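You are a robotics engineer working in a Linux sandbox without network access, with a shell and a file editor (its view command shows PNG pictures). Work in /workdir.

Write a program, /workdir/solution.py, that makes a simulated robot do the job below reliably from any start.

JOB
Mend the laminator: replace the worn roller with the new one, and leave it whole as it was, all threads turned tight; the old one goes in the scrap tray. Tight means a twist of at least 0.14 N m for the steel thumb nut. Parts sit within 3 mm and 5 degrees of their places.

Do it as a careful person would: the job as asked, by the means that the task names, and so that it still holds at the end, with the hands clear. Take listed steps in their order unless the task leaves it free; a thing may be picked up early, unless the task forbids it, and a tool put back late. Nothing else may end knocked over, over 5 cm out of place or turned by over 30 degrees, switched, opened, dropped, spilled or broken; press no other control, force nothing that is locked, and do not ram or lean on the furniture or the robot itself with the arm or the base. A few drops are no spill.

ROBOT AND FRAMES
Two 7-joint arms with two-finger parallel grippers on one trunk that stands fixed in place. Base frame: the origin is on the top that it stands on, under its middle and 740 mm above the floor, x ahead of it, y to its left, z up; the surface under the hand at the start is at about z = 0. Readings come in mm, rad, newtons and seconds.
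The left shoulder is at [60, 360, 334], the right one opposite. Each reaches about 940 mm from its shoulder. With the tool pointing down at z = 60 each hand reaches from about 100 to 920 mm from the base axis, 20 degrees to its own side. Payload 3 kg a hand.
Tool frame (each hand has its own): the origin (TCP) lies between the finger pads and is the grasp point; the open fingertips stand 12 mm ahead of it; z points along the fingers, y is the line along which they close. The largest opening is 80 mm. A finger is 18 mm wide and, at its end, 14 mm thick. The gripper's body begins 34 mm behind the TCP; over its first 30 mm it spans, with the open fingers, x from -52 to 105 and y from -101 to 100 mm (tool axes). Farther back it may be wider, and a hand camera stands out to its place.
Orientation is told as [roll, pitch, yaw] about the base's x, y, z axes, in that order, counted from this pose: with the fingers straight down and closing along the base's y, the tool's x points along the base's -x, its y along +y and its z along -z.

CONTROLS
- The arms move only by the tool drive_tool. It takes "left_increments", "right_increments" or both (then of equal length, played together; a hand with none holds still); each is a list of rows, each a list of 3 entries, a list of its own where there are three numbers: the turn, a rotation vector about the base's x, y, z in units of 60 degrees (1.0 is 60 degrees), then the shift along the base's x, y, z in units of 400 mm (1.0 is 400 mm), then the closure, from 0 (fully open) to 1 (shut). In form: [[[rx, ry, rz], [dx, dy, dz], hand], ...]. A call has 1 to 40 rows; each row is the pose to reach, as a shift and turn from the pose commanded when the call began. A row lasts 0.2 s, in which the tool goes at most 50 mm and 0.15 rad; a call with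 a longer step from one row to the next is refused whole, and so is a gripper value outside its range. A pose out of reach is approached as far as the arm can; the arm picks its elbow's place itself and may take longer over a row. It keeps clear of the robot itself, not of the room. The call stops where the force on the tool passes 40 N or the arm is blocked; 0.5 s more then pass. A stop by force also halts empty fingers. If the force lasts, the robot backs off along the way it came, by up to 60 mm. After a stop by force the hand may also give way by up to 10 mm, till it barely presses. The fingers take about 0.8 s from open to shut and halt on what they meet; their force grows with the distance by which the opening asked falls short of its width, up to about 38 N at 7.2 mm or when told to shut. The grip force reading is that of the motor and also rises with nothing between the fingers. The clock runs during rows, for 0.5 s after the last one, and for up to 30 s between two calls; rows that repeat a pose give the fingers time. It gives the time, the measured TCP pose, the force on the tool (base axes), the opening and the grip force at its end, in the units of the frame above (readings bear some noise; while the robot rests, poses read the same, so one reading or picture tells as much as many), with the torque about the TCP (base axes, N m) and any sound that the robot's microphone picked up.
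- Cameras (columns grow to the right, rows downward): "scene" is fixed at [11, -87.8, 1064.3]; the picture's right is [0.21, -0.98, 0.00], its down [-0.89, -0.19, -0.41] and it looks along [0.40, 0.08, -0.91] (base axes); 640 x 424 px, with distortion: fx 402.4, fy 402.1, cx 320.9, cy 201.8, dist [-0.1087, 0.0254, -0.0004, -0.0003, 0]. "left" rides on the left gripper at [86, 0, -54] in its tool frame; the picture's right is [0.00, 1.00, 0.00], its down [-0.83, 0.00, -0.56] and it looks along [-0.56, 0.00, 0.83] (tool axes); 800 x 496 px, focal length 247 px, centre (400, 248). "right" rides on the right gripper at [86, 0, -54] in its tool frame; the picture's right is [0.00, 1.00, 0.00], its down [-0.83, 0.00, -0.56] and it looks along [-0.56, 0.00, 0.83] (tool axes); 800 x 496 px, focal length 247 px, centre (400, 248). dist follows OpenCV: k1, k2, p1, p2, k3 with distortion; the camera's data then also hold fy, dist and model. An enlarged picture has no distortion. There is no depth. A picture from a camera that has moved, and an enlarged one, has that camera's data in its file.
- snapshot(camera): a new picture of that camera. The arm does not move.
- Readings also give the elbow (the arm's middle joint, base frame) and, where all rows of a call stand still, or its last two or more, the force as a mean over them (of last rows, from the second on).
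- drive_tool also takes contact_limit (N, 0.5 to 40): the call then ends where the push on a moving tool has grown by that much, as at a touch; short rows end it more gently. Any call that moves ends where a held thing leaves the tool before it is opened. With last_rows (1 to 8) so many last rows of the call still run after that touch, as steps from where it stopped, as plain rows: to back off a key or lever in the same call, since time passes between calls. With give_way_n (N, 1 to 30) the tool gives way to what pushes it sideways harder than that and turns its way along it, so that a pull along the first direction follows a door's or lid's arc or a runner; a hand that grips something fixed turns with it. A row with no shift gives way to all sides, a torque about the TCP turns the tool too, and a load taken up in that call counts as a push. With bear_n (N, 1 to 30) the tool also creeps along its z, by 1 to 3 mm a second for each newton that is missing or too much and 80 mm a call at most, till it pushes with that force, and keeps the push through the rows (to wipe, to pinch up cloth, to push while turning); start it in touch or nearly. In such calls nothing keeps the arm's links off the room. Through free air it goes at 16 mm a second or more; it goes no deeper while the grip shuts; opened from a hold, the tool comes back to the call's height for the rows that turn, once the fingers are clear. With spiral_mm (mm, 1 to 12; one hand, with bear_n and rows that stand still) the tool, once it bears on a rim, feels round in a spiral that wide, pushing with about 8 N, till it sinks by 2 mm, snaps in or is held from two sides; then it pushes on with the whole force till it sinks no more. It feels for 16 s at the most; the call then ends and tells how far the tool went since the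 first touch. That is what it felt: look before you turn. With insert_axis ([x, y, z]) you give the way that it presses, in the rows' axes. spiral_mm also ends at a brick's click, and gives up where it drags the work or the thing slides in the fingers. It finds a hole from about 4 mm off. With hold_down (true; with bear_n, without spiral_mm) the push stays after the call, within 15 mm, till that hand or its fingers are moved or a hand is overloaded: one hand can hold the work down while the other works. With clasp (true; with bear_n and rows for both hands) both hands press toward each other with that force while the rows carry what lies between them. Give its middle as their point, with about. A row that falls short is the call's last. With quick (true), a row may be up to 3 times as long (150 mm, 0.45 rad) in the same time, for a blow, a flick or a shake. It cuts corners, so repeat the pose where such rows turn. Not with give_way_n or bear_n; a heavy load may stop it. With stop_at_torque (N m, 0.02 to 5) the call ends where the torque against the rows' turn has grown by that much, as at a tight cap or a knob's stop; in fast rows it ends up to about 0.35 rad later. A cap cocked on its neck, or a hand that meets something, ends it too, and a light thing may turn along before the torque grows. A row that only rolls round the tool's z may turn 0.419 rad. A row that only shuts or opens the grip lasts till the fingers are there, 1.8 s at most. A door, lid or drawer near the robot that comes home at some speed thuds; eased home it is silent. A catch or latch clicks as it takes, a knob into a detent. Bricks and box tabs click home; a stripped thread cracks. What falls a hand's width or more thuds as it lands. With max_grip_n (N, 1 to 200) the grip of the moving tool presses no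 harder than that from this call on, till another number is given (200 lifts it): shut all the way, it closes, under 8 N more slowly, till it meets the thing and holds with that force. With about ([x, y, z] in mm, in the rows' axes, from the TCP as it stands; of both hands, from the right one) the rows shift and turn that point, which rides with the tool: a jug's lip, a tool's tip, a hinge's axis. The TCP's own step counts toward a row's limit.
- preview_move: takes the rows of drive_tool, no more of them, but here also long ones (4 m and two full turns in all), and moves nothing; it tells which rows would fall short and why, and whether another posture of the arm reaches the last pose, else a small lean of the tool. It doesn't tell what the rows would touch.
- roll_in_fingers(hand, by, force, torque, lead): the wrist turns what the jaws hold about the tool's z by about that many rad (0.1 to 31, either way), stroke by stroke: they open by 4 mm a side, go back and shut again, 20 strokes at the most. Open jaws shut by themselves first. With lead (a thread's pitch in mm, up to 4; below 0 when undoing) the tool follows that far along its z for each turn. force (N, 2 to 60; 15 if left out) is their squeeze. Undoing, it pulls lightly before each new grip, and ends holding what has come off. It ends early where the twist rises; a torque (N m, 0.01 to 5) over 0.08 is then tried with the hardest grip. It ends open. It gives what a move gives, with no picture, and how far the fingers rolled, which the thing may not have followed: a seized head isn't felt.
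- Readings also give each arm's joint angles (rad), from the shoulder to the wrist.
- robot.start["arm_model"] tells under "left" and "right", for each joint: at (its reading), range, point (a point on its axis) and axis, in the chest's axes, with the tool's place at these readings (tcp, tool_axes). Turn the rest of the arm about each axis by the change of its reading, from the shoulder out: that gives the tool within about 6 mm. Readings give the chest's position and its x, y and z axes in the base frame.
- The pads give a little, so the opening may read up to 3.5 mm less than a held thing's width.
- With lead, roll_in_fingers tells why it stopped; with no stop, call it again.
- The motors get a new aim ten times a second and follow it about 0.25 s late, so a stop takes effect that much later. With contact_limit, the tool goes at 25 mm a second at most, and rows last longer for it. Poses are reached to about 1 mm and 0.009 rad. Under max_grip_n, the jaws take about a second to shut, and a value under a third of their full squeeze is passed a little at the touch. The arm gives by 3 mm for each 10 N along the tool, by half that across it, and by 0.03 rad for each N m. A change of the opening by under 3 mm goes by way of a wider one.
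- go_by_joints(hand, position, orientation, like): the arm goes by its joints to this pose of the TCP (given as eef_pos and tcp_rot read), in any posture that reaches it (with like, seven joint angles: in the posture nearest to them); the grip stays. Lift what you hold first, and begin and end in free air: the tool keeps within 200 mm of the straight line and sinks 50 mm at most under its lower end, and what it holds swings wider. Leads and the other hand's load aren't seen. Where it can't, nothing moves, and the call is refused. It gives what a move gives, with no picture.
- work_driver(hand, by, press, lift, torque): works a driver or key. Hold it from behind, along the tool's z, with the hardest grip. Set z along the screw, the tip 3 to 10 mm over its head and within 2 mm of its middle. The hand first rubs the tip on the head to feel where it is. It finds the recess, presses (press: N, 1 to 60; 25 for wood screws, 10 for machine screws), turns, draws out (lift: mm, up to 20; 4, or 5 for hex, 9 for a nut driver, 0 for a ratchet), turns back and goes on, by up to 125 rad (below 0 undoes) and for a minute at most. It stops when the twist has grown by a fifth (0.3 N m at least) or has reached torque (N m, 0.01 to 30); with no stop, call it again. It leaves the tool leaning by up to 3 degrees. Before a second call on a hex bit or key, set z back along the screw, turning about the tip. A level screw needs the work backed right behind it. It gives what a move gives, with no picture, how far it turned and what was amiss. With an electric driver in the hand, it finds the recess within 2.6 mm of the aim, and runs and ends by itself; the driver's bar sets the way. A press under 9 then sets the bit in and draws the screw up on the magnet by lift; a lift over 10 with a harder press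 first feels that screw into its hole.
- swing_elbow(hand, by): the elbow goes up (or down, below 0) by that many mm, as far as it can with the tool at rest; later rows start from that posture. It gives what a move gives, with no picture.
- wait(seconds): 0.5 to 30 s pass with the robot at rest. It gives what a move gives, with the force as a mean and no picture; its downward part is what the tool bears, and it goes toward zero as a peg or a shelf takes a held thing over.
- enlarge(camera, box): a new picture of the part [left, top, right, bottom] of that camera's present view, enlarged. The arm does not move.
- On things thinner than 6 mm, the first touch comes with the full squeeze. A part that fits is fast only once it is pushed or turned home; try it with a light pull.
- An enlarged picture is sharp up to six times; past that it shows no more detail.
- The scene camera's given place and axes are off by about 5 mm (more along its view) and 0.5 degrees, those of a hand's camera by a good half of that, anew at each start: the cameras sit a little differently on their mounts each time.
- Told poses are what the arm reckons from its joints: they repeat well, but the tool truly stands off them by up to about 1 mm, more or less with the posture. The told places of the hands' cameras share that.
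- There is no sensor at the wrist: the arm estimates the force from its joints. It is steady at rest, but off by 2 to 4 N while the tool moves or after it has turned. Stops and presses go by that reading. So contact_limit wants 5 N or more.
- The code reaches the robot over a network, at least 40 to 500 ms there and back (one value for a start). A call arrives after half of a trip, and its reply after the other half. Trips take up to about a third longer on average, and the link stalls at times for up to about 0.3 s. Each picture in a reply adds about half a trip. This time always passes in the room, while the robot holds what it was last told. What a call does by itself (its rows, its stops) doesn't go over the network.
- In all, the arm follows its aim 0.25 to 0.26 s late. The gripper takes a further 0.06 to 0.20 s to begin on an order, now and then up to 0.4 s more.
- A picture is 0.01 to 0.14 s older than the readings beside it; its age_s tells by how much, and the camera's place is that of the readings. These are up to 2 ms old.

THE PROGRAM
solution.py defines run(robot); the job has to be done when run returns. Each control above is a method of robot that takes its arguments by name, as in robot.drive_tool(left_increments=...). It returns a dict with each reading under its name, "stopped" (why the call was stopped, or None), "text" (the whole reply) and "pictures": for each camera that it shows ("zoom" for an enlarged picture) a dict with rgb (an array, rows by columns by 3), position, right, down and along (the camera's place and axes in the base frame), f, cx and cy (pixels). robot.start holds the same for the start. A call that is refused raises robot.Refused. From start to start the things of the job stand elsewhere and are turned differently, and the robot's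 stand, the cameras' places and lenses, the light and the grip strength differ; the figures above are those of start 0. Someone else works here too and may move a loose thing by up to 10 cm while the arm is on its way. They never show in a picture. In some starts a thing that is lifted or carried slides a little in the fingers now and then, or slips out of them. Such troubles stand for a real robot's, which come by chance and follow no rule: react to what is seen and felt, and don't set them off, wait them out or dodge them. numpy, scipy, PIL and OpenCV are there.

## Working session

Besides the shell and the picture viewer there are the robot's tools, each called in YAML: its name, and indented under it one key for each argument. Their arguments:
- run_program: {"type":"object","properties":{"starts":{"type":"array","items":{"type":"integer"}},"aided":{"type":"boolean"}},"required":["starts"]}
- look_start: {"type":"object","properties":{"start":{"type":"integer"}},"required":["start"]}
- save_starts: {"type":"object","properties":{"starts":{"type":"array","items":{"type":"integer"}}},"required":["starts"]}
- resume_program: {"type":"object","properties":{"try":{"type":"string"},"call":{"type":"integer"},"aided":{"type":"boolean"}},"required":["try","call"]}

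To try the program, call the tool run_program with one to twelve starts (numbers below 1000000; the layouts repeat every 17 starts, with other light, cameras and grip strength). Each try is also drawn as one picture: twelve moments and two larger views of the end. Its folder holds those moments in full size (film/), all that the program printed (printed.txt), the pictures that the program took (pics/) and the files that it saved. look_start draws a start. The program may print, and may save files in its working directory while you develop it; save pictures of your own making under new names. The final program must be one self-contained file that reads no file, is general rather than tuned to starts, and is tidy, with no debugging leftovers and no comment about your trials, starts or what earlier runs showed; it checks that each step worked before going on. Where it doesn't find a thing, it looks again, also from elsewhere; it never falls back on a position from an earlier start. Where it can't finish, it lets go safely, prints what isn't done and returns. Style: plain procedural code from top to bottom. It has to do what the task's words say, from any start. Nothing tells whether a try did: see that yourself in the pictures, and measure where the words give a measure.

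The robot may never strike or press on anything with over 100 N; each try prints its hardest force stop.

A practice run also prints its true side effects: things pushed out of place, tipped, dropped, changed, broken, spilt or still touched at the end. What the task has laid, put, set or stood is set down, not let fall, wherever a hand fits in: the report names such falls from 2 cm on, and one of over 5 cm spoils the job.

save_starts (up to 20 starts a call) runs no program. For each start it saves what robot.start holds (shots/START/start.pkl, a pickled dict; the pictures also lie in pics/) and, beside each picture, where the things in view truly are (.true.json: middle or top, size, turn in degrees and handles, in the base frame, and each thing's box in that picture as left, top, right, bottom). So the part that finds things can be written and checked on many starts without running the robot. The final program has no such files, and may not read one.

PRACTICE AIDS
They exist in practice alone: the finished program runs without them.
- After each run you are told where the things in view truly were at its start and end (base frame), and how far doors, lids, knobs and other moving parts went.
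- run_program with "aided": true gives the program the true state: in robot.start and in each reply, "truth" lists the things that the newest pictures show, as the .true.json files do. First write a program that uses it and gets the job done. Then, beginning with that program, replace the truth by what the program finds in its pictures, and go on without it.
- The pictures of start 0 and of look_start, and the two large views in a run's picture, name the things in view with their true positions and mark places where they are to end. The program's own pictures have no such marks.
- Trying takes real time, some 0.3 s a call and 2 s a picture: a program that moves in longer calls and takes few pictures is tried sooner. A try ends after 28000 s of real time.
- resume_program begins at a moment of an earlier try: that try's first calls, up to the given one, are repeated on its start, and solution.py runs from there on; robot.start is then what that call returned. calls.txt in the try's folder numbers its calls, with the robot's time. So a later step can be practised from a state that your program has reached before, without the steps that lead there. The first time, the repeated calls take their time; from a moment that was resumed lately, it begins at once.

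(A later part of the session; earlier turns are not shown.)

```bash
cd /workdir && cat src/move.py src/dbg.py && cat lay.py mont.py && tail -60 solution.py; nproc; free -g
```

```text
def floor_at(p):
    if 'frame' not in S:
        return 300.0
    mid, axes = S['frame']
    away = gap_to_segment(p[:2], (mid - 110 * axes[:, 0])[:2], (mid + 110 * axes[:, 0])[:2])
    return float(np.clip(290 - away, 90, 165))

def off_shoulder(hand, p, radius):
    d = (p - S[hand]['shoulder']) * [1, 1, 0]
    return p + d * max(0, radius / np.linalg.norm(d) - 1)

def porch(hand, p):
    out = off_shoulder(hand, p, 320)
    if 'frame' in S:
        out[0] = min(out[0], max(S['frame'][0][0] + 60, 380))
    return out

def route(hand, p1, R1, spin):
    p0, R0 = S[hand]['p'], S[hand]['R']
    corners = [p0, p1] if np.linalg.norm((p1 - p0)[:2]) < 110 and abs(p1[2] - p0[2]) < 90 else [p0, porch(hand, p0), porch(hand, p1), p1]
    marks = np.r_[0, np.cumsum(np.linalg.norm(np.diff(corners, axis=0), axis=1) + 1e-3)]
    rest = turn_of(rot_z(-spin) @ R1 @ R0.T)
    n = int(max(3 if len(corners) == 2 else 9, marks[-1] / 40, abs(spin) / 0.3, np.linalg.norm(rest) / 0.12)) + 1
    poses = []
    for s in np.arange(1, n) / n:
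        p = np.array([np.interp(s * marks[-1], marks, c) for c in np.transpose(corners)])
        if len(corners) == 4 and marks[1] < s * marks[-1] < marks[2]:
            p = off_shoulder(hand, p, 320)
        p[2] = max(p[2], min(floor_at(p), max(p0[2], p1[2], 165)))
        poses.append((p, rot_z(s * spin) @ turn(s * rest) @ R0))
    return poses + [(p1, R1)]

def choices(hand, p, R, free):
    out = (p - S[hand]['shoulder']) * [1, 1, 0]
    reach = np.linalg.norm(out)
    found, costs = [], []
    for lean in (0.0, -0.15, -0.3, 0.15, 0.3, 0.45) if free and reach < 430 else (0.0,):
        q = postures(hand, p + [0, 0, 70 * abs(lean)], turn(lean * np.cross(out / reach, [0, 0, 1])) @ R)
        if len(q):
            found.append(q)
            costs.append(awkwardness(hand, q) + 12 * lean ** 2)
    if not found:
        return np.zeros((0, 7)), np.zeros(0)
    q, cost = np.concatenate(found), np.concatenate(costs)
    keep = cost < cost.min() + 25
    return q[keep], cost[keep]

def best_chain(hand, poses, fixed):
    layers, links, cost = [S[hand]['q'][None]], [], np.zeros(1)
    weight = np.array([1, 1, 1, 1, .8, .8, .5])
    for k, (p, R) in enumerate(poses):
        free = k < len(poses) - fixed
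        q, awkward = choices(hand, p, R, free)
        if not len(q):
            return np.inf, None
        step = cdist(q * weight, layers[-1] * weight, 'sqeuclidean')
        total = cost + 4 * step + 12 * step ** 2
        links.append(total.argmin(1))
        cost = total.min(1) + awkward * (0.3 if free else 1.5)
        layers.append(q)
    i, chain = cost.argmin(), []
    for q, link in zip(layers[:0:-1], links[::-1]):
        chain.insert(0, q[i])
        i = link[i]
    return cost.min(), chain

def yaw_of(R):
    return np.arctan2(-R[0, 1], R[1, 1])

def plan(hand, p, R, below=None):
    spin = (yaw_of(R) - yaw_of(S[hand]['R']) + np.pi) % (2 * np.pi) - np.pi
    extra = [] if below is None else [((p + below) / 2, R), (below, R)]
    best = (np.inf, None)
    for way in (spin, spin - np.copysign(2 * np.pi, spin)):
        poses = route(hand, p, R, way)
        cost, chain = best_chain(hand, poses + extra, 1 + len(extra))
        if cost < best[0]:
            best = (cost, chain[:len(poses)])
    return best

def stray(hand, q0, chain):
    line = forward(hand, q0 + np.linspace(0, 1, 25)[:, None] * (chain[-1] - q0))
    want = forward(hand, np.array([q0] + chain))
    off = np.min([gap_to_segment(line[0], a, b + 1e-6) for a, b in zip(want[0], want[0][1:])], 0)
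    lean = np.arccos(np.clip(line[1][:, :, 2] @ want[1][:, :, 2].T, -1, 1)).min(1)
    return max(off.max(), 80 * lean.max())

def travel(robot, hand, p, R, below=None):
    cost, chain = plan(hand, p, R, below)
    if chain is None:
        raise Trouble('no way')
    print('travel', hand, p, round(np.degrees(yaw_of(R))), 'cost %.1f' % cost, len(chain))
    while chain:
        n = max([1] + [k for k in range(2, len(chain) + 1) if stray(hand, S[hand]['q'], chain[:k]) < 14])
        q = chain[n - 1]
        P, Q = forward(hand, q)[:2]
        st = stray(hand, S[hand]['q'], chain[:n]); q0 = S[hand]['q']
        chain = chain[n:]
        try:
            r = note(robot.go_by_joints(hand=hand, position=P.tolist(), orientation=Rot.from_matrix(Q @ DOWN).as_euler('xyz').tolist(), like=q.tolist()))
        except robot.Refused as e:
            print('   REFUSED', e, P, q, 'from', q0, st); raise
        print('   hop', n, P, 'err', S[hand]['p'] - P, q, 'dq %.2f' % np.abs(S[hand]['q'] - q).max(), 'stray %.0f' % st, r['stopped'], r['clock'])
        if r['stopped']: raise Trouble(r['stopped'])

def glide(robot, hand, p=None, R=None, step=25.0, **options):
    arm = S[hand]
    shift = np.zeros(3) if p is None else p - arm['p']
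    spin = np.zeros(3) if R is None else turn_of(R @ arm['R'].T)
    n = int(min(40, max(1, np.ceil(np.linalg.norm(shift) / step), np.ceil(np.linalg.norm(spin) / 0.12))))
    rows = [[(spin * k / n / (np.pi / 3)).tolist(), (shift * k / n / 400).tolist(), arm['grip']] for k in range(1, n + 1)]
    r = note(robot.drive_tool(**{hand + '_increments': rows}, **options))
    print('glide', hand, p, '->', arm['p'], 'rot', np.degrees(turn_of(arm['R'] @ R.T)) if R is not None else '', 'F', arm['force'], 'w', arm['width'], arm['q'], r['stopped'], [v for k, v in r.items() if 'reach' in k], r['clock'])
    return r

def jaws(robot, hand, width, **options):
    S[hand]['grip'] = float(np.clip(1 - width / 80, 0, 1))
    return glide(robot, hand, **options)
def short(r, skip='left_'):
    return '; '.join(l for l in r['text'].split('\n') if not l.startswith((skip, 'chest'))).replace('left_','').replace('right_','')
def tr(robot, names=('nut',), cam='scene'):
    for t in robot.snapshot(camera=cam)['truth']:
        if any(n in t['name'] for n in names): print('   T', t['name'], t.get('centre'), t['yaw'], t.get('tilt'), t.get('foot_top_z'))
def proj(c, P):
    d = np.asarray(P, float) - c['position']
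    z = d @ c['along']
    return np.stack([c['cx'] + c['f'] * (d @ c['right']) / z, c['cy'] + c['f'] * (d @ c['down']) / z], -1)
def shot(robot, h, *zz):
    c = robot.snapshot(camera=h)['pictures'][h]
    for P, rad in zz:
        u = proj(c, P); r = rad * c['f'] / np.linalg.norm(np.array(P) - c['position'])
        box = [int(max(0, u[0] - r)), int(max(0, u[1] - r * .62)), int(min(c['rgb'].shape[1], u[0] + r)), int(min(c['rgb'].shape[0], u[1] + r * .62))]
        try: robot.enlarge(camera=h, box=box)
        except robot.Refused as e: print(e)
A = lambda *a: np.array(a, float)
rad = np.radians
def resume(robot):
    r = robot.wait(seconds=0.5); r['arm_model'] = M
    read_arms(r)
def best(robot, h, p, yaws, lean, hz):
    hov = A(p[0], p[1], hz)
    o = [(plan(h, hov, tool_axes(rad(y), lean), p)[0], y) for y in yaws]
    R = tool_axes(rad(min(o)[1]), lean)
    travel(robot, h, hov, R, p)
    return R
LAY = [{'roller': ([291.0, -353.0, 19.0], -47.0), 'pressure bar': ([319.0, -80.0, 101.0], -90.0), 'scrap': ([226.0, 176.0, 4.0], -113.0), 'leaflet': ([637.0, -111.0, 133.0], -98.0)}, {'roller': ([152.0, 13.0, 19.0], 87.0), 'pressure bar': ([319.0, 70.0, 101.0], -90.0), 'scrap': ([233.0, 291.0, 4.0], -119.0), 'leaflet': ([608.0, 91.0, 133.0], -107.0)}, {'roller': ([162.0, -67.0, 19.0], 85.0), 'pressure bar': ([319.0, -30.0, 101.0], -90.0), 'scrap': ([249.0, 176.0, 4.0], 16.0), 'leaflet': ([549.0, 42.0, 133.0], -90.0)}, {'roller': ([305.0, -397.0, 19.0], 162.0), 'pressure bar': ([319.0, -130.0, 101.0], -90.0), 'scrap': ([198.0, 149.0, 4.0], -56.0), 'leaflet': ([607.0, -126.0, 133.0], -108.0)}, {'roller': ([113.0, -184.0, 19.0], -59.0), 'pressure bar': ([269.0, -180.0, 101.0], -90.0), 'scrap': ([159.0, 122.0, 4.0], -91.0), 'leaflet': ([479.0, -152.0, 133.0], -76.0)}, {'roller':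 ([324.0, -496.0, 19.0], 79.0), 'pressure bar': ([319.0, -130.0, 101.0], -90.0), 'scrap': ([228.0, 185.0, 4.0], -123.0), 'leaflet': ([557.0, -131.0, 133.0], -94.0)}, {'roller': ([449.0, -271.0, 19.0], -38.0), 'pressure bar': ([319.0, 20.0, 101.0], -90.0), 'scrap': ([314.0, 338.0, 4.0], -81.0), 'leaflet': ([583.0, 58.0, 133.0], -107.0)}, {'roller': ([434.0, -286.0, 19.0], 51.0), 'pressure bar': ([319.0, -30.0, 101.0], -90.0), 'scrap': ([261.0, 275.0, 4.0], -78.0), 'leaflet': ([526.0, 80.0, 133.0], -100.0)}, {'roller': ([422.0, -224.0, 19.0], -130.0), 'pressure bar': ([319.0, 70.0, 101.0], -90.0), 'scrap': ([261.0, 347.0, 4.0], -93.0), 'leaflet': ([524.0, 178.0, 133.0], -98.0)}, {'roller': ([228.0, -471.0, 19.0], 140.0), 'pressure bar': ([319.0, -230.0, 101.0], -90.0), 'scrap': ([240.0, 42.0, 4.0], -79.0), 'leaflet': ([633.0, -337.0, 133.0], -91.0)}, {'roller': ([295.0, -401.0, 19.0], -83.0), 'pressure bar': ([319.0, -130.0, 101.0], -90.0), 'scrap': ([403.0, 151.0, 4.0], -90.0), 'leaflet': ([588.0, -259.0, 133.0], -78.0)}, {'roller': ([197.0, -73.0, 19.0], 106.0), 'pressure bar': ([319.0, -130.0, 101.0], -90.0), 'scrap': ([250.0, 155.0, 4.0], -54.0), 'leaflet': ([620.0, -61.0, 133.0], -97.0)}, {'roller': ([212.0, -525.0, 19.0], 18.0), 'pressure bar': ([319.0, -230.0, 101.0], -90.0), 'scrap': ([213.0, -13.0, 4.0], -124.0), 'leaflet': ([602.0, -276.0, 133.0], -73.0)}, {'roller': ([382.0, -363.0, 19.0], -20.0), 'pressure bar': ([319.0, -130.0, 101.0], -90.0), 'scrap': ([219.0, 150.0, 4.0], -91.0), 'leaflet': ([537.0, -66.0, 133.0], -75.0)}, {'roller': ([298.0, -491.0, 19.0], 135.0), 'pressure bar': ([319.0, -130.0, 101.0], -90.0), 'scrap': ([184.0, 143.0, 4.0], -105.0), 'leaflet': ([536.0, -130.0, 133.0], -75.0)}, {'roller': ([341.0, -396.0, 19.0], -58.0), 'pressure bar': ([319.0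, -30.0, 101.0], -90.0), 'scrap': ([268.0, 236.0, 4.0], -73.0), 'leaflet': ([551.0, 10.0, 133.0], -105.0)}, {'roller': ([340.0, -419.0, 19.0], -50.0), 'pressure bar': ([319.0, -130.0, 101.0], -90.0), 'scrap': ([175.0, 128.0, 4.0], -75.0), 'leaflet': ([623.0, -182.0, 133.0], -94.0)}]
import sys,cv2,numpy as np,glob
# usage: mont.py out cols scale rot files...
out,cols,scale,rot=sys.argv[1],int(sys.argv[2]),float(sys.argv[3]),int(sys.argv[4])
ims=[]
for f in sys.argv[5:]:
    im=cv2.imread(f)
    if rot: im=im[::-1,::-1].copy()
    im=cv2.resize(im,None,fx=scale,fy=scale,interpolation=cv2.INTER_AREA if scale<1 else cv2.INTER_CUBIC)
    cv2.putText(im,'/'.join(f.split('/')[-3:])[-32:],(4,14),0,0.45,(0,255,255),1)
    ims.append(im)
H=max(i.shape[0] for i in ims);W=max(i.shape[1] for i in ims)
rows=(len(ims)+cols-1)//cols
M=np.zeros((rows*H,cols*W,3),np.uint8)
for k,i in enumerate(ims): M[k//cols*H:k//cols*H+i.shape[0],k%cols*W:k%cols*W+i.shape[1]]=i
cv2.imwrite(out,M)
def glide(robot, hand, p=None, R=None, step=25.0, **options):
    arm = S[hand]
    shift = np.zeros(3) if p is None else p - arm['p']
    spin = np.zeros(3) if R is None else turn_of(R @ arm['R'].T)
    n = int(min(40, max(1, np.ceil(np.linalg.norm(shift) / step), np.ceil(np.linalg.norm(spin) / 0.12))))
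    rows = [[(spin * k / n / (np.pi / 3)).tolist(), (shift * k / n / 400).tolist(), arm['grip']] for k in range(1, n + 1)]
    r = note(robot.drive_tool(**{hand + '_increments': rows}, **options))
    print('glide', hand, p, '->', arm['p'], 'rot', np.degrees(turn_of(arm['R'] @ R.T)) if R is not None else '', 'F', arm['force'], 'w', arm['width'], arm['q'], r['stopped'], [v for k, v in r.items() if 'reach' in k], r['clock'])
    return r

def jaws(robot, hand, width, **options):
    S[hand]['grip'] = float(np.clip(1 - width / 80, 0, 1))
    return glide(robot, hand, **options)
def short(r, skip='left_'):
    return '; '.join(l for l in r['text'].split('\n') if not l.startswith((skip, 'chest'))).replace('left_','').replace('right_','')
def tr(robot, names=('nut',), cam='scene'):
    for t in robot.snapshot(camera=cam)['truth']:
        if any(n in t['name'] for n in names): print('   T', t['name'], t.get('centre'), t['yaw'], t.get('tilt'), t.get('foot_top_z'))
def proj(c, P):
    d = np.asarray(P, float) - c['position']
    z = d @ c['along']
    return np.stack([c['cx'] + c['f'] * (d @ c['right']) / z, c['cy'] + c['f'] * (d @ c['down']) / z], -1)
def shot(robot, h, *zz):
    c = robot.snapshot(camera=h)['pictures'][h]
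    for P, rad in zz:
        u = proj(c, P); r = rad * c['f'] / np.linalg.norm(np.array(P) - c['position'])
        box = [int(max(0, u[0] - r)), int(max(0, u[1] - r * .62)), int(min(c['rgb'].shape[1], u[0] + r)), int(min(c['rgb'].shape[0], u[1] + r * .62))]
        try: robot.enlarge(camera=h, box=box)
        except robot.Refused as e: print(e)
A = lambda *a: np.array(a, float)
rad = np.radians
def resume(robot):
    r = robot.wait(seconds=0.5); r['arm_model'] = M
    read_arms(r)
def best(robot, h, p, yaws, lean, hz):
    hov = A(p[0], p[1], hz)
    o = [(plan(h, hov, tool_axes(rad(y), lean), p)[0], y) for y in yaws]
    R = tool_axes(rad(min(o)[1]), lean)
    travel(robot, h, hov, R, p)
    return R
def run(robot):
    read_arms(robot.start)
    bar = [t for t in robot.start['truth'] if t['name'] == 'pressure bar'][0]
    mid = A(*bar['centre']) * [1, 1, 0]
    order = sorted(('left', 'right'), key=lambda h: -abs(S[h]['p'][1]))
    park = {h: A(400, np.sign(S[h]['shoulder'][1]) * 330, 520) for h in order}
    for h in order:
        glide(robot, h, S[h]['p'] + [0, 0, 40], step=40)
        travel(robot, h, park[h], tool_axes(0, 0.55))
    for c in ('left', 'right', 'scene'): robot.snapshot(camera=c)
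    S['frame'] = (mid, rot_z(rad(90)))
    for h in ('left', 'right'):
        side = np.sign(S[h]['shoulder'][1])
        at = mid + [0, 0, 215]
        at = off_shoulder(h, at, 350)
        az = np.arctan2(*(at - S[h]['shoulder'])[1::-1])
        for k in (95, 0, -95, -180):
            travel(robot, h, at, tool_axes(az + side * rad(k)))
            shot(robot, h, (mid + [0, 98, 120], 35), (mid + [0, -98, 120], 35))
        travel(robot, h, park[h], tool_axes(0, 0.55))
2
               total        used        free      shared  buff/cache   available
Mem:               3           0           3           0           0           3
Swap:              0           0           0
```

```bash
cd /workdir && ls runs/012_start0/pics runs/010_start0/pics runs/009_start0/pics | tr '\n' ' '; cat runs/012_start0/pics/$(ls runs/012_start0/pics | grep zoom | grep json | head -1); python3 -c "
import json;print(json.dumps(json.load(open('shots/0/pics/000_scene.true.json')),indent=0)[:3000])" | tr '\n' ' '; ls shots/0 shots/0/pics; cat runs/012_start0/printed.txt | cut -c1-200 | head -50
```

```text
runs/009_start0/pics: 000_left.json 000_left.png 000_right.json 000_right.png 000_scene.json 000_scene.png 011_left.json 011_left.png 012_zoom.json 012_zoom.png 021_left.json 021_left.png 022_zoom.json 022_zoom.png 032_left.json 032_left.png 033_zoom.json 033_zoom.png 034_left.json 034_left.png 039_left.json 039_left.png 040_zoom.json 040_zoom.png 049_left.json 049_left.png 050_zoom.json 050_zoom.png 057_left.json 057_left.png 058_zoom.json 058_zoom.png 059_left.json 059_left.png 062_left.json 062_left.png 063_zoom.json 063_zoom.png 064_zoom.json 064_zoom.png 067_left.json 067_left.png 069_left.json 069_left.png 070_zoom.json 070_zoom.png 072_left.json 072_left.png 082_left.json 082_left.png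 083_zoom.json 083_zoom.png 084_left.json 084_left.png 089_left.json 089_left.png 090_zoom.json 090_zoom.png 091_zoom.json 091_zoom.png 093_left.json 093_left.png 094_zoom.json 094_zoom.png 095_zoom.json 095_zoom.png  runs/010_start0/pics: 096_zoom.json 096_zoom.png 108_right.json 108_right.png 109_zoom.json 109_zoom.png 110_zoom.json 110_zoom.png 113_right.json 113_right.png 117_right.json 117_right.png 118_right.json 118_right.png 127_right.json 127_right.png 128_zoom.json 128_zoom.png 129_right.json 129_right.png 132_right.json 132_right.png 133_zoom.json 133_zoom.png 134_zoom.json 134_zoom.png 136_right.json 136_right.png 137_zoom.json 137_zoom.png 138_zoom.json 138_zoom.png 146_right.json 146_right.png 147_zoom.json 147_zoom.png 151_right.json 151_right.png 152_right.json 152_right.png 170_right.json 170_right.png 171_right.json 171_right.png  runs/012_start0/pics: 000_left.json 000_left.png 000_right.json 000_right.png 000_scene.json 000_scene.png 008_left.json 008_left.png 009_right.json 009_right.png 010_scene.json 010_scene.png 016_left.json 016_left.png 017_zoom.json 017_zoom.png 018_zoom.json 018_zoom.png 021_left.json 021_left.png 022_zoom.json 022_zoom.png 023_zoom.json 023_zoom.png 025_left.json 025_left.png 026_zoom.json 026_zoom.png 027_zoom.json 027_zoom.png 030_left.json 030_left.png 031_zoom.json 031_zoom.png 032_zoom.json 032_zoom.png 042_right.json 042_right.png 043_zoom.json 043_zoom.png 044_zoom.json 044_zoom.png 047_right.json 047_right.png 048_zoom.json 048_zoom.png 049_zoom.json 049_zoom.png 051_right.json 051_right.png 052_zoom.json 052_zoom.png 053_zoom.json 053_zoom.png 056_right.json 056_right.png 057_zoom.json 057_zoom.png 058_zoom.json 058_zoom.png {"position": [249.5, -130.4, 268.9], "right": [-0.5824, 0.8129, 0.0026], "down": [0.6743, 0.4813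, 0.5601], "along": [0.4541, 0.328, -0.8284], "f": 2502.5, "cx": -571.8, "cy": -172.1, "age_s": 0.047}{ "time_s": 0.0, "things": [ { "name": "roller", "centre": [ 291.0, -353.0, 19.0 ], "size": [ 164.0, 38.0, 38.0 ], "yaw": -47.0, "tilt": 0, "foot_top_z": [ 0.0, 38.0 ], "box": [ 412, 263, 473, 310 ] }, { "name": "pressure bar", "centre": [ 319.0, -80.0, 101.0 ], "size": [ 226.0, 26.0, 14.0 ], "yaw": -90.0, "tilt": 0, "foot_top_z": [ 94.0, 108.0 ], "box": [ 298, 235, 389, 262 ] }, { "name": "steel thumb nut", "centre": [ 319.0, 18.0, 117.0 ], "size": [ 30.0, 30.0, 17.0 ], "yaw": -90.0, "tilt": 0, "foot_top_z": [ 108.0, 125.0 ], "box": [ 299, 231, 312, 244 ] }, { "name": "steel thumb nut", "centre": [ 319.0, -178.0, 117.0 ], "size": [ 30.0, 30.0, 17.0 ], "yaw": -90.0, "tilt": 0, "foot_top_z": [ 108.0, 125.0 ], "box": [ 377, 246, 390, 260 ] }, { "name": "worn roller", "centre": [ 319.0, -80.0, 75.0 ], "size": [ 164.0, 38.0, 38.0 ], "yaw": -90.0, "tilt": 0, "foot_top_z": [ 56.0, 94.0 ], "box": [ 311, 235, 375, 265 ] }, { "name": "scrap", "top": [ 226.0, 176.0, 4.0 ], "size": [ 224.0, 114.0 ], "yaw": -113.0 }, { "name": "leaflet", "centre": [ 637.0, -111.0, 133.0 ], "size": [ 420.0, 193.0, 265.0 ], "yaw": -98.0, "tilt": 0, "foot_top_z": [ 0.0, 265.0 ], "box": [ 296, 69, 470, 209 ] } ] } shots/0:
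pics
start.pkl

shots/0/pics:
000_left.json
000_left.png
000_left.true.json
000_right.json
000_right.png
000_right.true.json
000_scene.json
000_scene.png
000_scene.true.json
glide right [ 513.3 -369.   450.1] -> [ 513.  -369.1  449.8] rot  F [-0.3 -0.4 -1.8] w 79.9 [-0.02 -0.34 -0.    2.13  0.    1.35 -0.02] None [] 0.8
travel right [ 400. -330.  520.] 0 cost 0.3 10
   hop 10 [ 400. -330.  520.] err [-0.4 -0.1  0.1] [-0.26 -0.3   0.27  1.86  0.08  2.12 -0.  ] dq 0.00 stray 4 None 3.1
glide left [673.2 113.7 447.1] -> [673.3 113.8 446.9] rot  F [-0.4  0.7  1.2] w 79.9 [ 0.28  0.34  0.13  1.31 -0.04  1.49  0.41] None [] 3.9
travel left [400. 330. 520.] 0 cost 3.7 10
   hop 4 [563.98 200.28 476.14] err [-0.48  0.32  0.16] [-0.49  0.06  0.8   1.61  0.02  1.7   0.32] dq 0.04 stray 14 None 6.2
   hop 5 [427.33 308.38 512.69] err [-0.33  0.32  0.21] [-0.76 -0.33  0.71  1.82  0.18  2.07 -0.08] dq 0.05 stray 12 None 7.6
   hop 1 [400. 330. 520.] err [-0.1 -0.2  0.1] [-0.78 -0.39  0.67  1.85  0.15  2.14 -0.16] dq 0.01 stray 2 None 8.6
travel left [319. -80. 215.] 35 cost 3.5 14
   hop 2 [373.31 284.84 486.63] err [-0.21 -0.34  0.27] [-0.48 -0.5   0.48  2.06  0.24  2.    0.04] dq 0.01 stray 13 None 10.7
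   hop 5 [350.68 132.82 373.45] err [-0.28 -0.12  0.15] [ 0.08 -0.52  0.41  2.41  0.38  1.44  0.64] dq 0.01 stray 13 None 12.5
   hop 4 [332.58  11.21 282.91] err [-0.08 -0.01 -0.11] [ 0.53 -0.25  0.33  2.46  0.24  0.96  1.2 ] dq 0.01 stray 10 None 14.0
   hop 3 [319. -80. 215.] err [ 0.2 -0.1 -0.1] [ 0.72  0.06  0.32  2.33 -0.03  0.76  1.68] dq 0.18 stray 5 None 15.5
travel left [319. -80. 215.] -60 cost 1.4 6
   hop 6 [319. -80. 215.] err [ 0.3 -0.1 -0.3] [ 1.12  0.05 -0.08  2.33  0.01  0.76 -0.  ] dq 0.13 stray 1 None 19.2
travel left [319. -80. 215.] -155 cost 1.1 6
   hop 6 [319. -80. 215.] err [ 0.4 -0.2  0. ] [ 1.5   0.06 -0.46  2.33  0.04  0.76 -1.69] dq 0.12 stray 1 None 22.8
travel left [319. -80. 215.] 120 cost 3.8 5
   hop 5 [319. -80. 215.] err [ 0.4  0.4 -0.2] [ 0.27  0.07  0.77  2.33 -0.08  0.76 -3.09] dq 0.07 stray 5 None 26.1
travel left [400. 330. 520.] 0 cost 2.8 14
   hop 5 [341.88  72.37 328.04] err [-0.18  0.03 -0.34] [ 0.36 -0.52  0.48  2.57  0.05  0.98 -1.93] dq 0.02 stray 12 None 29.2
   hop 5 [364.37 224.35 441.28] err [-0.07  0.25  0.02] [ 0.09 -0.56  0.37  2.27 -0.09  1.67 -0.81] dq 0.00 stray 13 None 31.7
   hop 3 [377.86 315.53 509.22] err [0.14 0.07 0.28] [-0.06 -0.39  0.19  1.97 -0.03  2.05 -0.2 ] dq 0.01 stray 5 None 33.3
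   hop 1 [400. 330. 520.] err [-0.1  0.2 -0.2] [-0.1  -0.29  0.13  1.86  0.06  2.12  0.04] dq 0.03 stray 6 None 34.4
travel right [319. -80. 215.] -48 cost 1.9 11
   hop 2 [ 373.07 -294.32  476.88] err [ 0.13 -0.48 -0.08] [-0.16 -0.47  0.22  2.11  0.18  1.93  0.2 ] dq 0.01 stray 12 None 36.0
   hop 5 [ 342.27 -175.41  331.39] err [-0.47  0.01 -0.29] [ 0.16 -0.63  0.3   2.62  0.35  1.27  0.8 ] dq 0.00 stray 13 None 37.7
   hop 4 [319. -80. 215.] err [-0.4  0.  -0.1] [ 0.36 -0.35  0.49  2.74  0.25  0.73  1.48] dq 0.01 stray 12 None 39.5
travel right [319. -80. 215.] 47 cost 0.7 6
   hop 6 [319. -80. 215.] err [-0.2  0.1  0.1] [ 0.5  -0.33  0.35  2.74  0.17  0.72 -0.12] dq 0.02 stray 0 None 43.2
travel right [319. -80. 215.] 142 cost 0.6 6
   hop 6 [319. -80. 215.] err [ 0.   0.2 -0. ] [ 0.54 -0.33  0.3   2.74  0.15  0.72 -1.77] dq 0.02 stray 0 None 46.9
travel right [319. -80. 215.] -133 cost 0.8 5
   hop 5 [319. -80. 215.] err [-0.6  0.2  0.4] [ 0.75 -0.31  0.07  2.75  0.04  0.71 -3.17] dq 0.04 stray 1 None 50.3
travel right [ 400. -330.  520.] 0 cost 2.4 14
   hop 7 [ 350.74 -211.17  375.33] err [-0.34  0.07  0.27] [ 0.61 -0.71  0.01  2.61 -0.27  1.31 -1.29] dq 0.01 stray 14 None 54.5
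   hop 6 [ 378.47 -323.78  512.42] err [-0.37  0.08 -0.12] [ 0.34 -0.39 -0.14  1.96 -0.09  2.07 -0.08] dq 0.00 stray 9 None 57.0
   hop 1 [ 400. -330.  520.] err [-0.2  0.2  0.1] [ 0.24 -0.29 -0.15  1.86  0.02  2.12  0.12] dq 0.03 stray 6 None 58.0
```

View /workdir/start0/pics/000_scene.png

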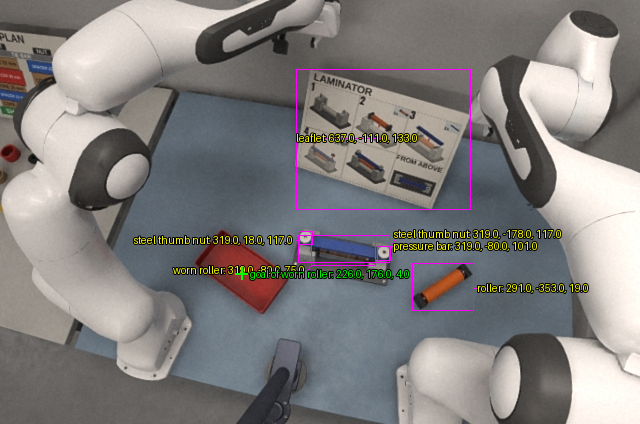

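```bash
cd /workdir && python3 mont.py v/a.png 2 1 1 runs/012_start0/pics/008_left.png runs/012_start0/pics/009_right.png $(for s in 4; do ls runs/012_start$s/pics/*_left.png | sed -n 2p;  ls runs/012_start$s/pics/*_right.png | sed -n 2p; done) && python3 mont.py v/b.png 4 0.5 0 runs/012_start0/pics/0{16_left,21_left,25_left,30_left,17_zoom,22_zoom,26_zoom,31_zoom,18_zoom,23_zoom,27_zoom,32_zoom}.png
```

```text
(no output)
```

View /workdir/v/a.png

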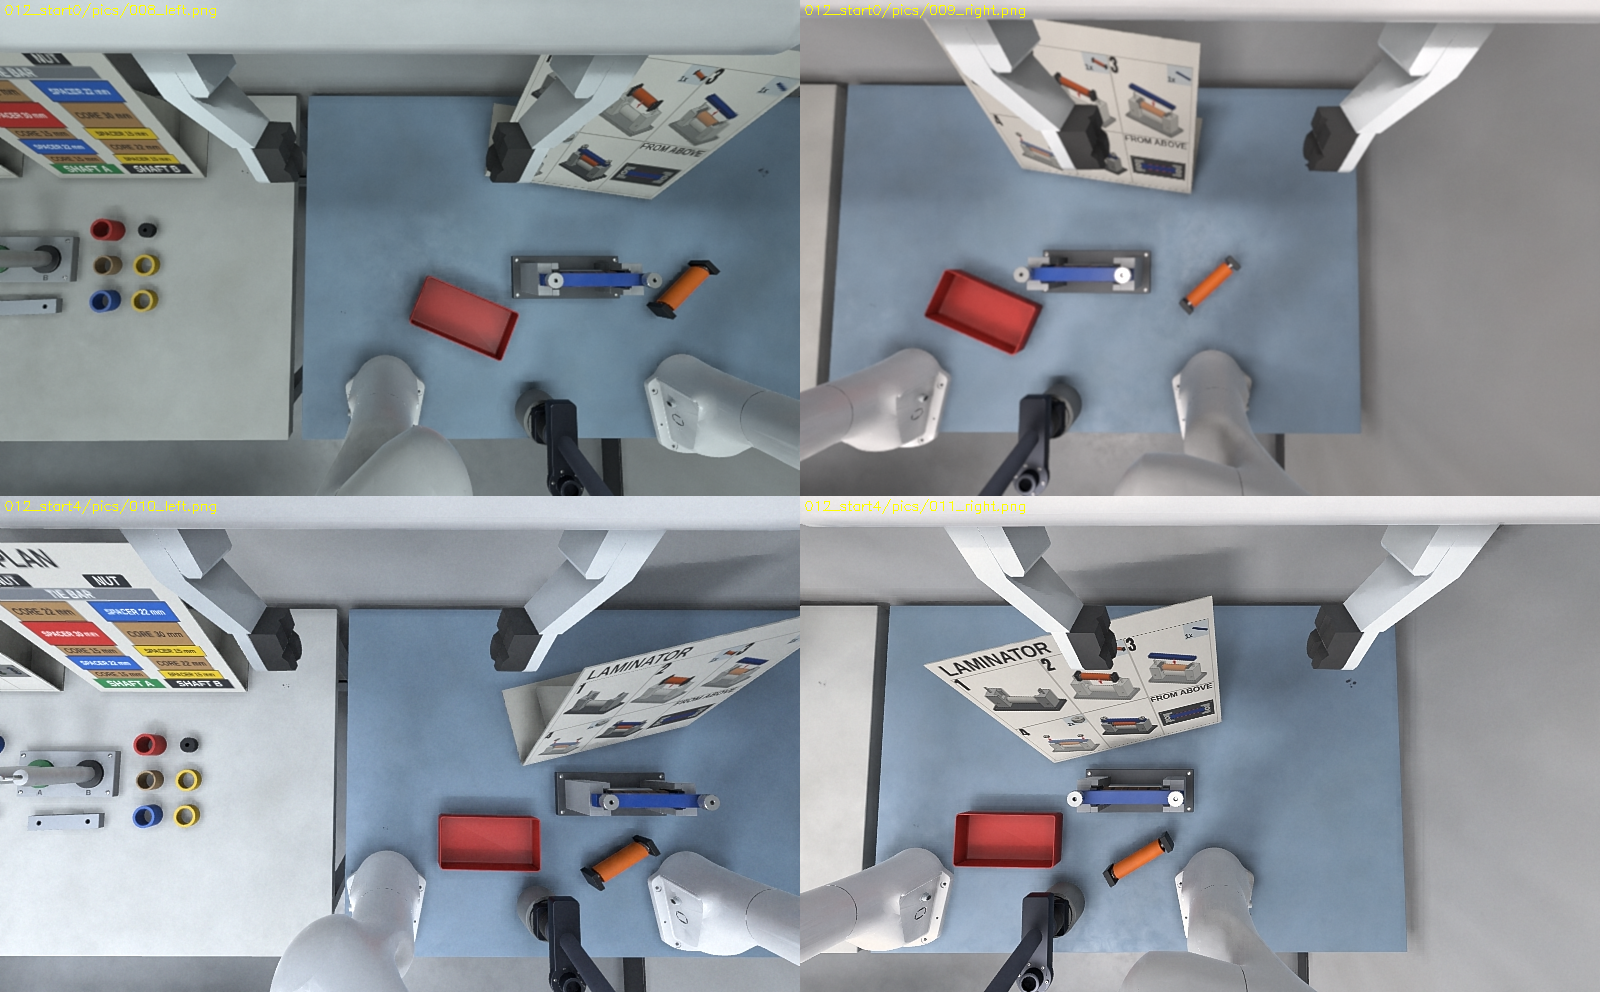

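View /workdir/v/b.png

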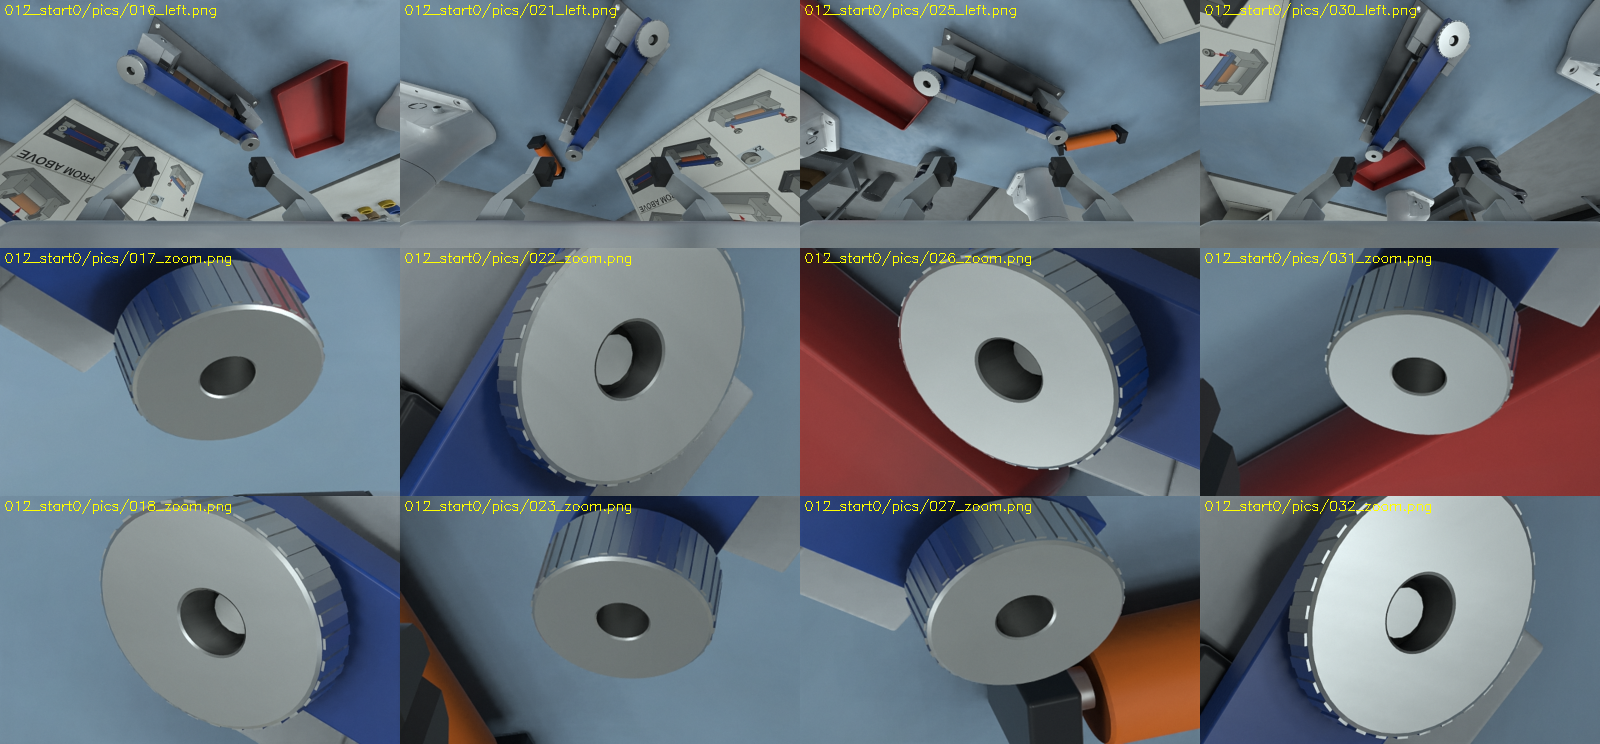

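```bash
cd /workdir && cut -c1-170 runs/010_start0/calls.txt | sed -n '1,200p' | tail -90; tail -32 runs/010_start0/printed.txt | cut -c1-220; ls runs/010_start0
```

```text
52 449.0 s snapshot
53 449.2 s enlarge
54 449.4 s enlarge
55 451.4 s drive_tool
56 452.7 s drive_tool
57 452.8 s snapshot
58 454.5 s drive_tool
59 454.6 s snapshot
60 454.8 s enlarge
61 456.4 s wait
62 456.5 s snapshot
63 457.8 s drive_tool
64 459.7 s go_by_joints
65 461.1 s go_by_joints
66 462.1 s go_by_joints
67 463.6 s drive_tool
68 465.9 s drive_tool
69 467.1 s drive_tool
70 468.9 s drive_tool
71 469.0 s snapshot
72 469.2 s enlarge
73 469.4 s snapshot
74 471.3 s go_by_joints
75 473.0 s go_by_joints
76 474.8 s go_by_joints
77 475.8 s go_by_joints
78 475.9 s snapshot
79 476.1 s enlarge
80 476.4 s enlarge
81 479.3 s go_by_joints
82 479.4 s snapshot
83 479.6 s enlarge
84 479.7 s enlarge
85 480.9 s wait
86 483.3 s go_by_joints
87 484.6 s go_by_joints
88 486.1 s go_by_joints
89 487.1 s go_by_joints
90 489.1 s go_by_joints
91 491.0 s go_by_joints
92 492.3 s go_by_joints
93 493.5 s go_by_joints
94 494.7 s drive_tool
95 494.8 s snapshot
96 495.0 s enlarge
97 495.2 s enlarge
98 496.9 s drive_tool
99 498.3 s drive_tool
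100 498.4 s snapshot
101 499.6 s drive_tool
102 502.3 s drive_tool
103 503.7 s drive_tool
104 503.8 s snapshot
105 504.0 s snapshot
106 505.6 s wait
107 507.8 s go_by_joints
108 509.0 s go_by_joints
109 510.6 s drive_tool
110 514.4 s drive_tool
111 515.6 s drive_tool
112 517.3 s drive_tool
113 517.4 s snapshot
114 517.6 s enlarge
115 517.8 s snapshot
116 519.4 s go_by_joints
117 521.1 s go_by_joints
118 521.3 s snapshot
119 521.4 s enlarge
120 521.6 s enlarge
121 525.0 s go_by_joints
122 525.1 s snapshot
123 525.3 s enlarge
124 525.5 s enlarge
125 529.1 s go_by_joints
126 530.7 s go_by_joints
127 531.9 s go_by_joints
128 533.4 s go_by_joints
129 535.6 s go_by_joints
130 536.9 s go_by_joints
131 537.0 s snapshot
132 537.1 s enlarge
133 539.0 s drive_tool
134 540.7 s drive_tool
135 542.5 s drive_tool
136 542.7 s snapshot
137 542.8 s snapshot
138 545.3 s go_by_joints
139 550.1 s drive_tool
140 550.3 s snapshot
141 550.5 s snapshot
travel right [ 291. -353.  110.] 133 cost 41.6 19
   hop 8 [ 352.44 -229.16  175.5 ] err [-0.24 -0.14  0.5 ] [-0.11 -0.36  0.56  2.83  0.33  0.83  0.92] dq 0.02 stray 14 None 529.1
   hop 4 [ 374.77 -303.    163.98] err [-0.37 -0.7  -0.58] [-0.6  -0.54  0.93  2.94  0.86  0.69  1.48] dq 0.03 stray 7 None 530.7
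   hop 1 [ 377.65 -322.21  155.87] err [-0.15 -0.39 -0.27] [-0.57 -0.52  0.96  3.01  1.16  0.47  1.52] dq 0.01 stray 7 None 531.9
   hop 1 [ 379.35 -341.31  148.09] err [ 0.05 -0.29 -0.19] [-0.49 -0.36  0.9   2.99  1.66  0.19  1.32] dq 0.03 stray 7 None 533.4
   hop 4 [ 310.61 -352.4   137.89] err [0.29 0.2  0.31] [ 0.25 -0.17  0.08  2.87  2.59 -0.25  1.4 ] dq 0.03 stray 14 None 535.6
   hop 1 [ 291. -353.  110.] err [ 0.2 -0.1 -0.5] [ 0.49  0.01 -0.2   2.79  2.72 -0.31  1.52] dq 0.27 stray 7 None 536.9
glide right [ 291. -353.   22.] -> [ 291.2 -352.9   22.4] rot [-0.04 -0.04 -0.02] F [ 2.4  2.2 -7. ] w 56.4 [ 0.84  0.37 -0.41  2.77  2.54  0.02  1.87] None [] 539.0
glide right None -> [ 290.9 -352.9   22.5] rot  F [ 3.04  3.01 -6.21] w 33.4 [ 0.84  0.37 -0.41  2.78  2.54  0.02  1.87] None [] 540.7
glide right [ 291. -353.  107.] -> [ 290.9 -353.5  107.4] rot [ 0.04  0.04 -0.02] F [  2.7   3.8 -14.2] w 33.4 [ 0.36  0.01 -0.06  2.8   2.7  -0.3   1.54] None [] 542.5
   T roller [291.0, -353.0, 104.0] -47.0 0 [85.0, 123.0]
   T worn roller [225.0, 176.0, 23.0] -113.0 0 [4.0, 42.0]
travel right [319. -80. 170.] 90 cost 27.0 19
   hop 2 [ 330.21 -352.38  137.74] err [ 0.09 -0.12 -0.14] [ 0.19 -0.14  0.03  2.8   2.75 -0.22  0.84] dq 0.06 stray 11 None 545.3
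   REFUSED it found no way there; nothing moved [ 379.38 -341.92  147.52] [-0.42 -0.32  0.81  2.98  1.78  0.16  1.16] from [ 0.22 -0.13  0.02  2.8   2.71 -0.23  0.9 ] 11.778801021755969
   REFUSED it found no way there; nothing moved [ 377.72 -322.81  155.29] [-0.54 -0.5   0.91  3.01  1.23  0.45  1.44] from [ 0.22 -0.13  0.02  2.8   2.71 -0.23  0.9 ] 43.74473837032756
   REFUSED it found no way there; nothing moved [ 374.87 -303.59  163.41] [-0.61 -0.55  0.93  2.94  0.94  0.7   1.4 ] from [ 0.22 -0.13  0.02  2.8   2.71 -0.23  0.9 ] 74.13871930532892
   REFUSED it found no way there; nothing moved [ 370.84 -284.49  175.5 ] [-0.62 -0.51  0.91  2.84  0.7   0.89  1.32] from [ 0.22 -0.13  0.02  2.8   2.71 -0.23  0.9 ] 96.36293172257591
   REFUSED it found no way there; nothing moved [ 365.66 -265.7   175.5 ] [-0.48 -0.45  0.81  2.83  0.59  0.88  1.16] from [ 0.22 -0.13  0.02  2.8   2.71 -0.23  0.9 ] 97.89940028651252
   REFUSED it found no way there; nothing moved [ 359.41 -247.44  175.5 ] [-0.34 -0.39  0.7   2.82  0.5   0.88  1.  ] from [ 0.22 -0.13  0.02  2.8   2.71 -0.23  0.9 ] 104.04427930471789
   REFUSED it found no way there; nothing moved [ 352.58 -229.72  175.5 ] [-0.18 -0.35  0.59  2.8   0.4   0.89  0.84] from [ 0.22 -0.13  0.02  2.8   2.71 -0.23  0.9 ] 109.22606951992024
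   REFUSED it found no way there; nothing moved [ 348.38 -211.01  175.5 ] [-0.03 -0.3   0.49  2.78  0.31  0.89  0.68] from [ 0.22 -0.13  0.02  2.8   2.71 -0.23  0.9 ] 113.09433487564905
   REFUSED it found no way there; nothing moved [ 344.18 -192.29  175.5 ] [ 0.14 -0.25  0.38  2.75  0.22  0.9   0.52] from [ 0.22 -0.13  0.02  2.8   2.71 -0.23  0.9 ] 116.6270384212204
   REFUSED it found no way there; nothing moved [ 339.99 -173.58  175.5 ] [ 0.35 -0.21  0.23  2.72  0.13  0.91  0.36] from [ 0.22 -0.13  0.02  2.8   2.71 -0.23  0.9 ] 119.90152677033495
   REFUSED it found no way there; nothing moved [ 335.79 -154.86  165.  ] [ 0.52 -0.23  0.12  2.8   0.09  0.71  0.16] from [ 0.22 -0.13  0.02  2.8   2.71 -0.23  0.9 ] 111.86238820196681
   REFUSED it found no way there; nothing moved [ 331.59 -136.14  165.  ] [ 0.7  -0.21 -0.01  2.77 -0.    0.71 -0.  ] from [ 0.22 -0.13  0.02  2.8   2.71 -0.23  0.9 ] 115.88391899312215
   REFUSED it found no way there; nothing moved [ 327.39 -117.43  165.  ] [ 0.91 -0.18 -0.17  2.75 -0.1   0.71 -0.16] from [ 0.22 -0.13  0.02  2.8   2.71 -0.23  0.9 ] 119.83272418792417
   REFUSED it found no way there; nothing moved [323.2  -98.71 165.68] [ 0.98 -0.16 -0.19  2.72 -0.15  0.71 -0.37] from [ 0.22 -0.13  0.02  2.8   2.71 -0.23  0.9 ] 122.993475842838
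   REFUSED it found no way there; nothing moved [319. -80. 170.] [ 1.08 -0.15 -0.24  2.7  -0.2   0.7  -0.57] from [ 0.22 -0.13  0.02  2.8   2.71 -0.23  0.9 ] 126.51029869654796
glide right [319. -80. 126.] -> [ 320.7 -190.2  138.2] rot [-2.49 -2.33 30.41] F [-6.9 -9.9 13.6] w 33.4 [ 1.05  0.18 -0.29  2.46  2.87 -0.55  2.05] None ['row 12 (row 12: joint 5, 7 at its end (1 is at the shoulder); sh
   T roller [321.0, -190.0, 135.0] -60.0 3 [111.0, 158.0]
   T worn roller [225.0, 176.0, 23.0] -113.0 0 [4.0, 42.0]
calls.txt
film
film.png
pics
printed.txt
solution.py
```

```bash
cd /workdir && python3 mont.py v/a.png 2 1 0 runs/010_start0/pics/{132_right,133_zoom,134_zoom,137_zoom,151_right,147_zoom}.png
```

```text
(no output)
```

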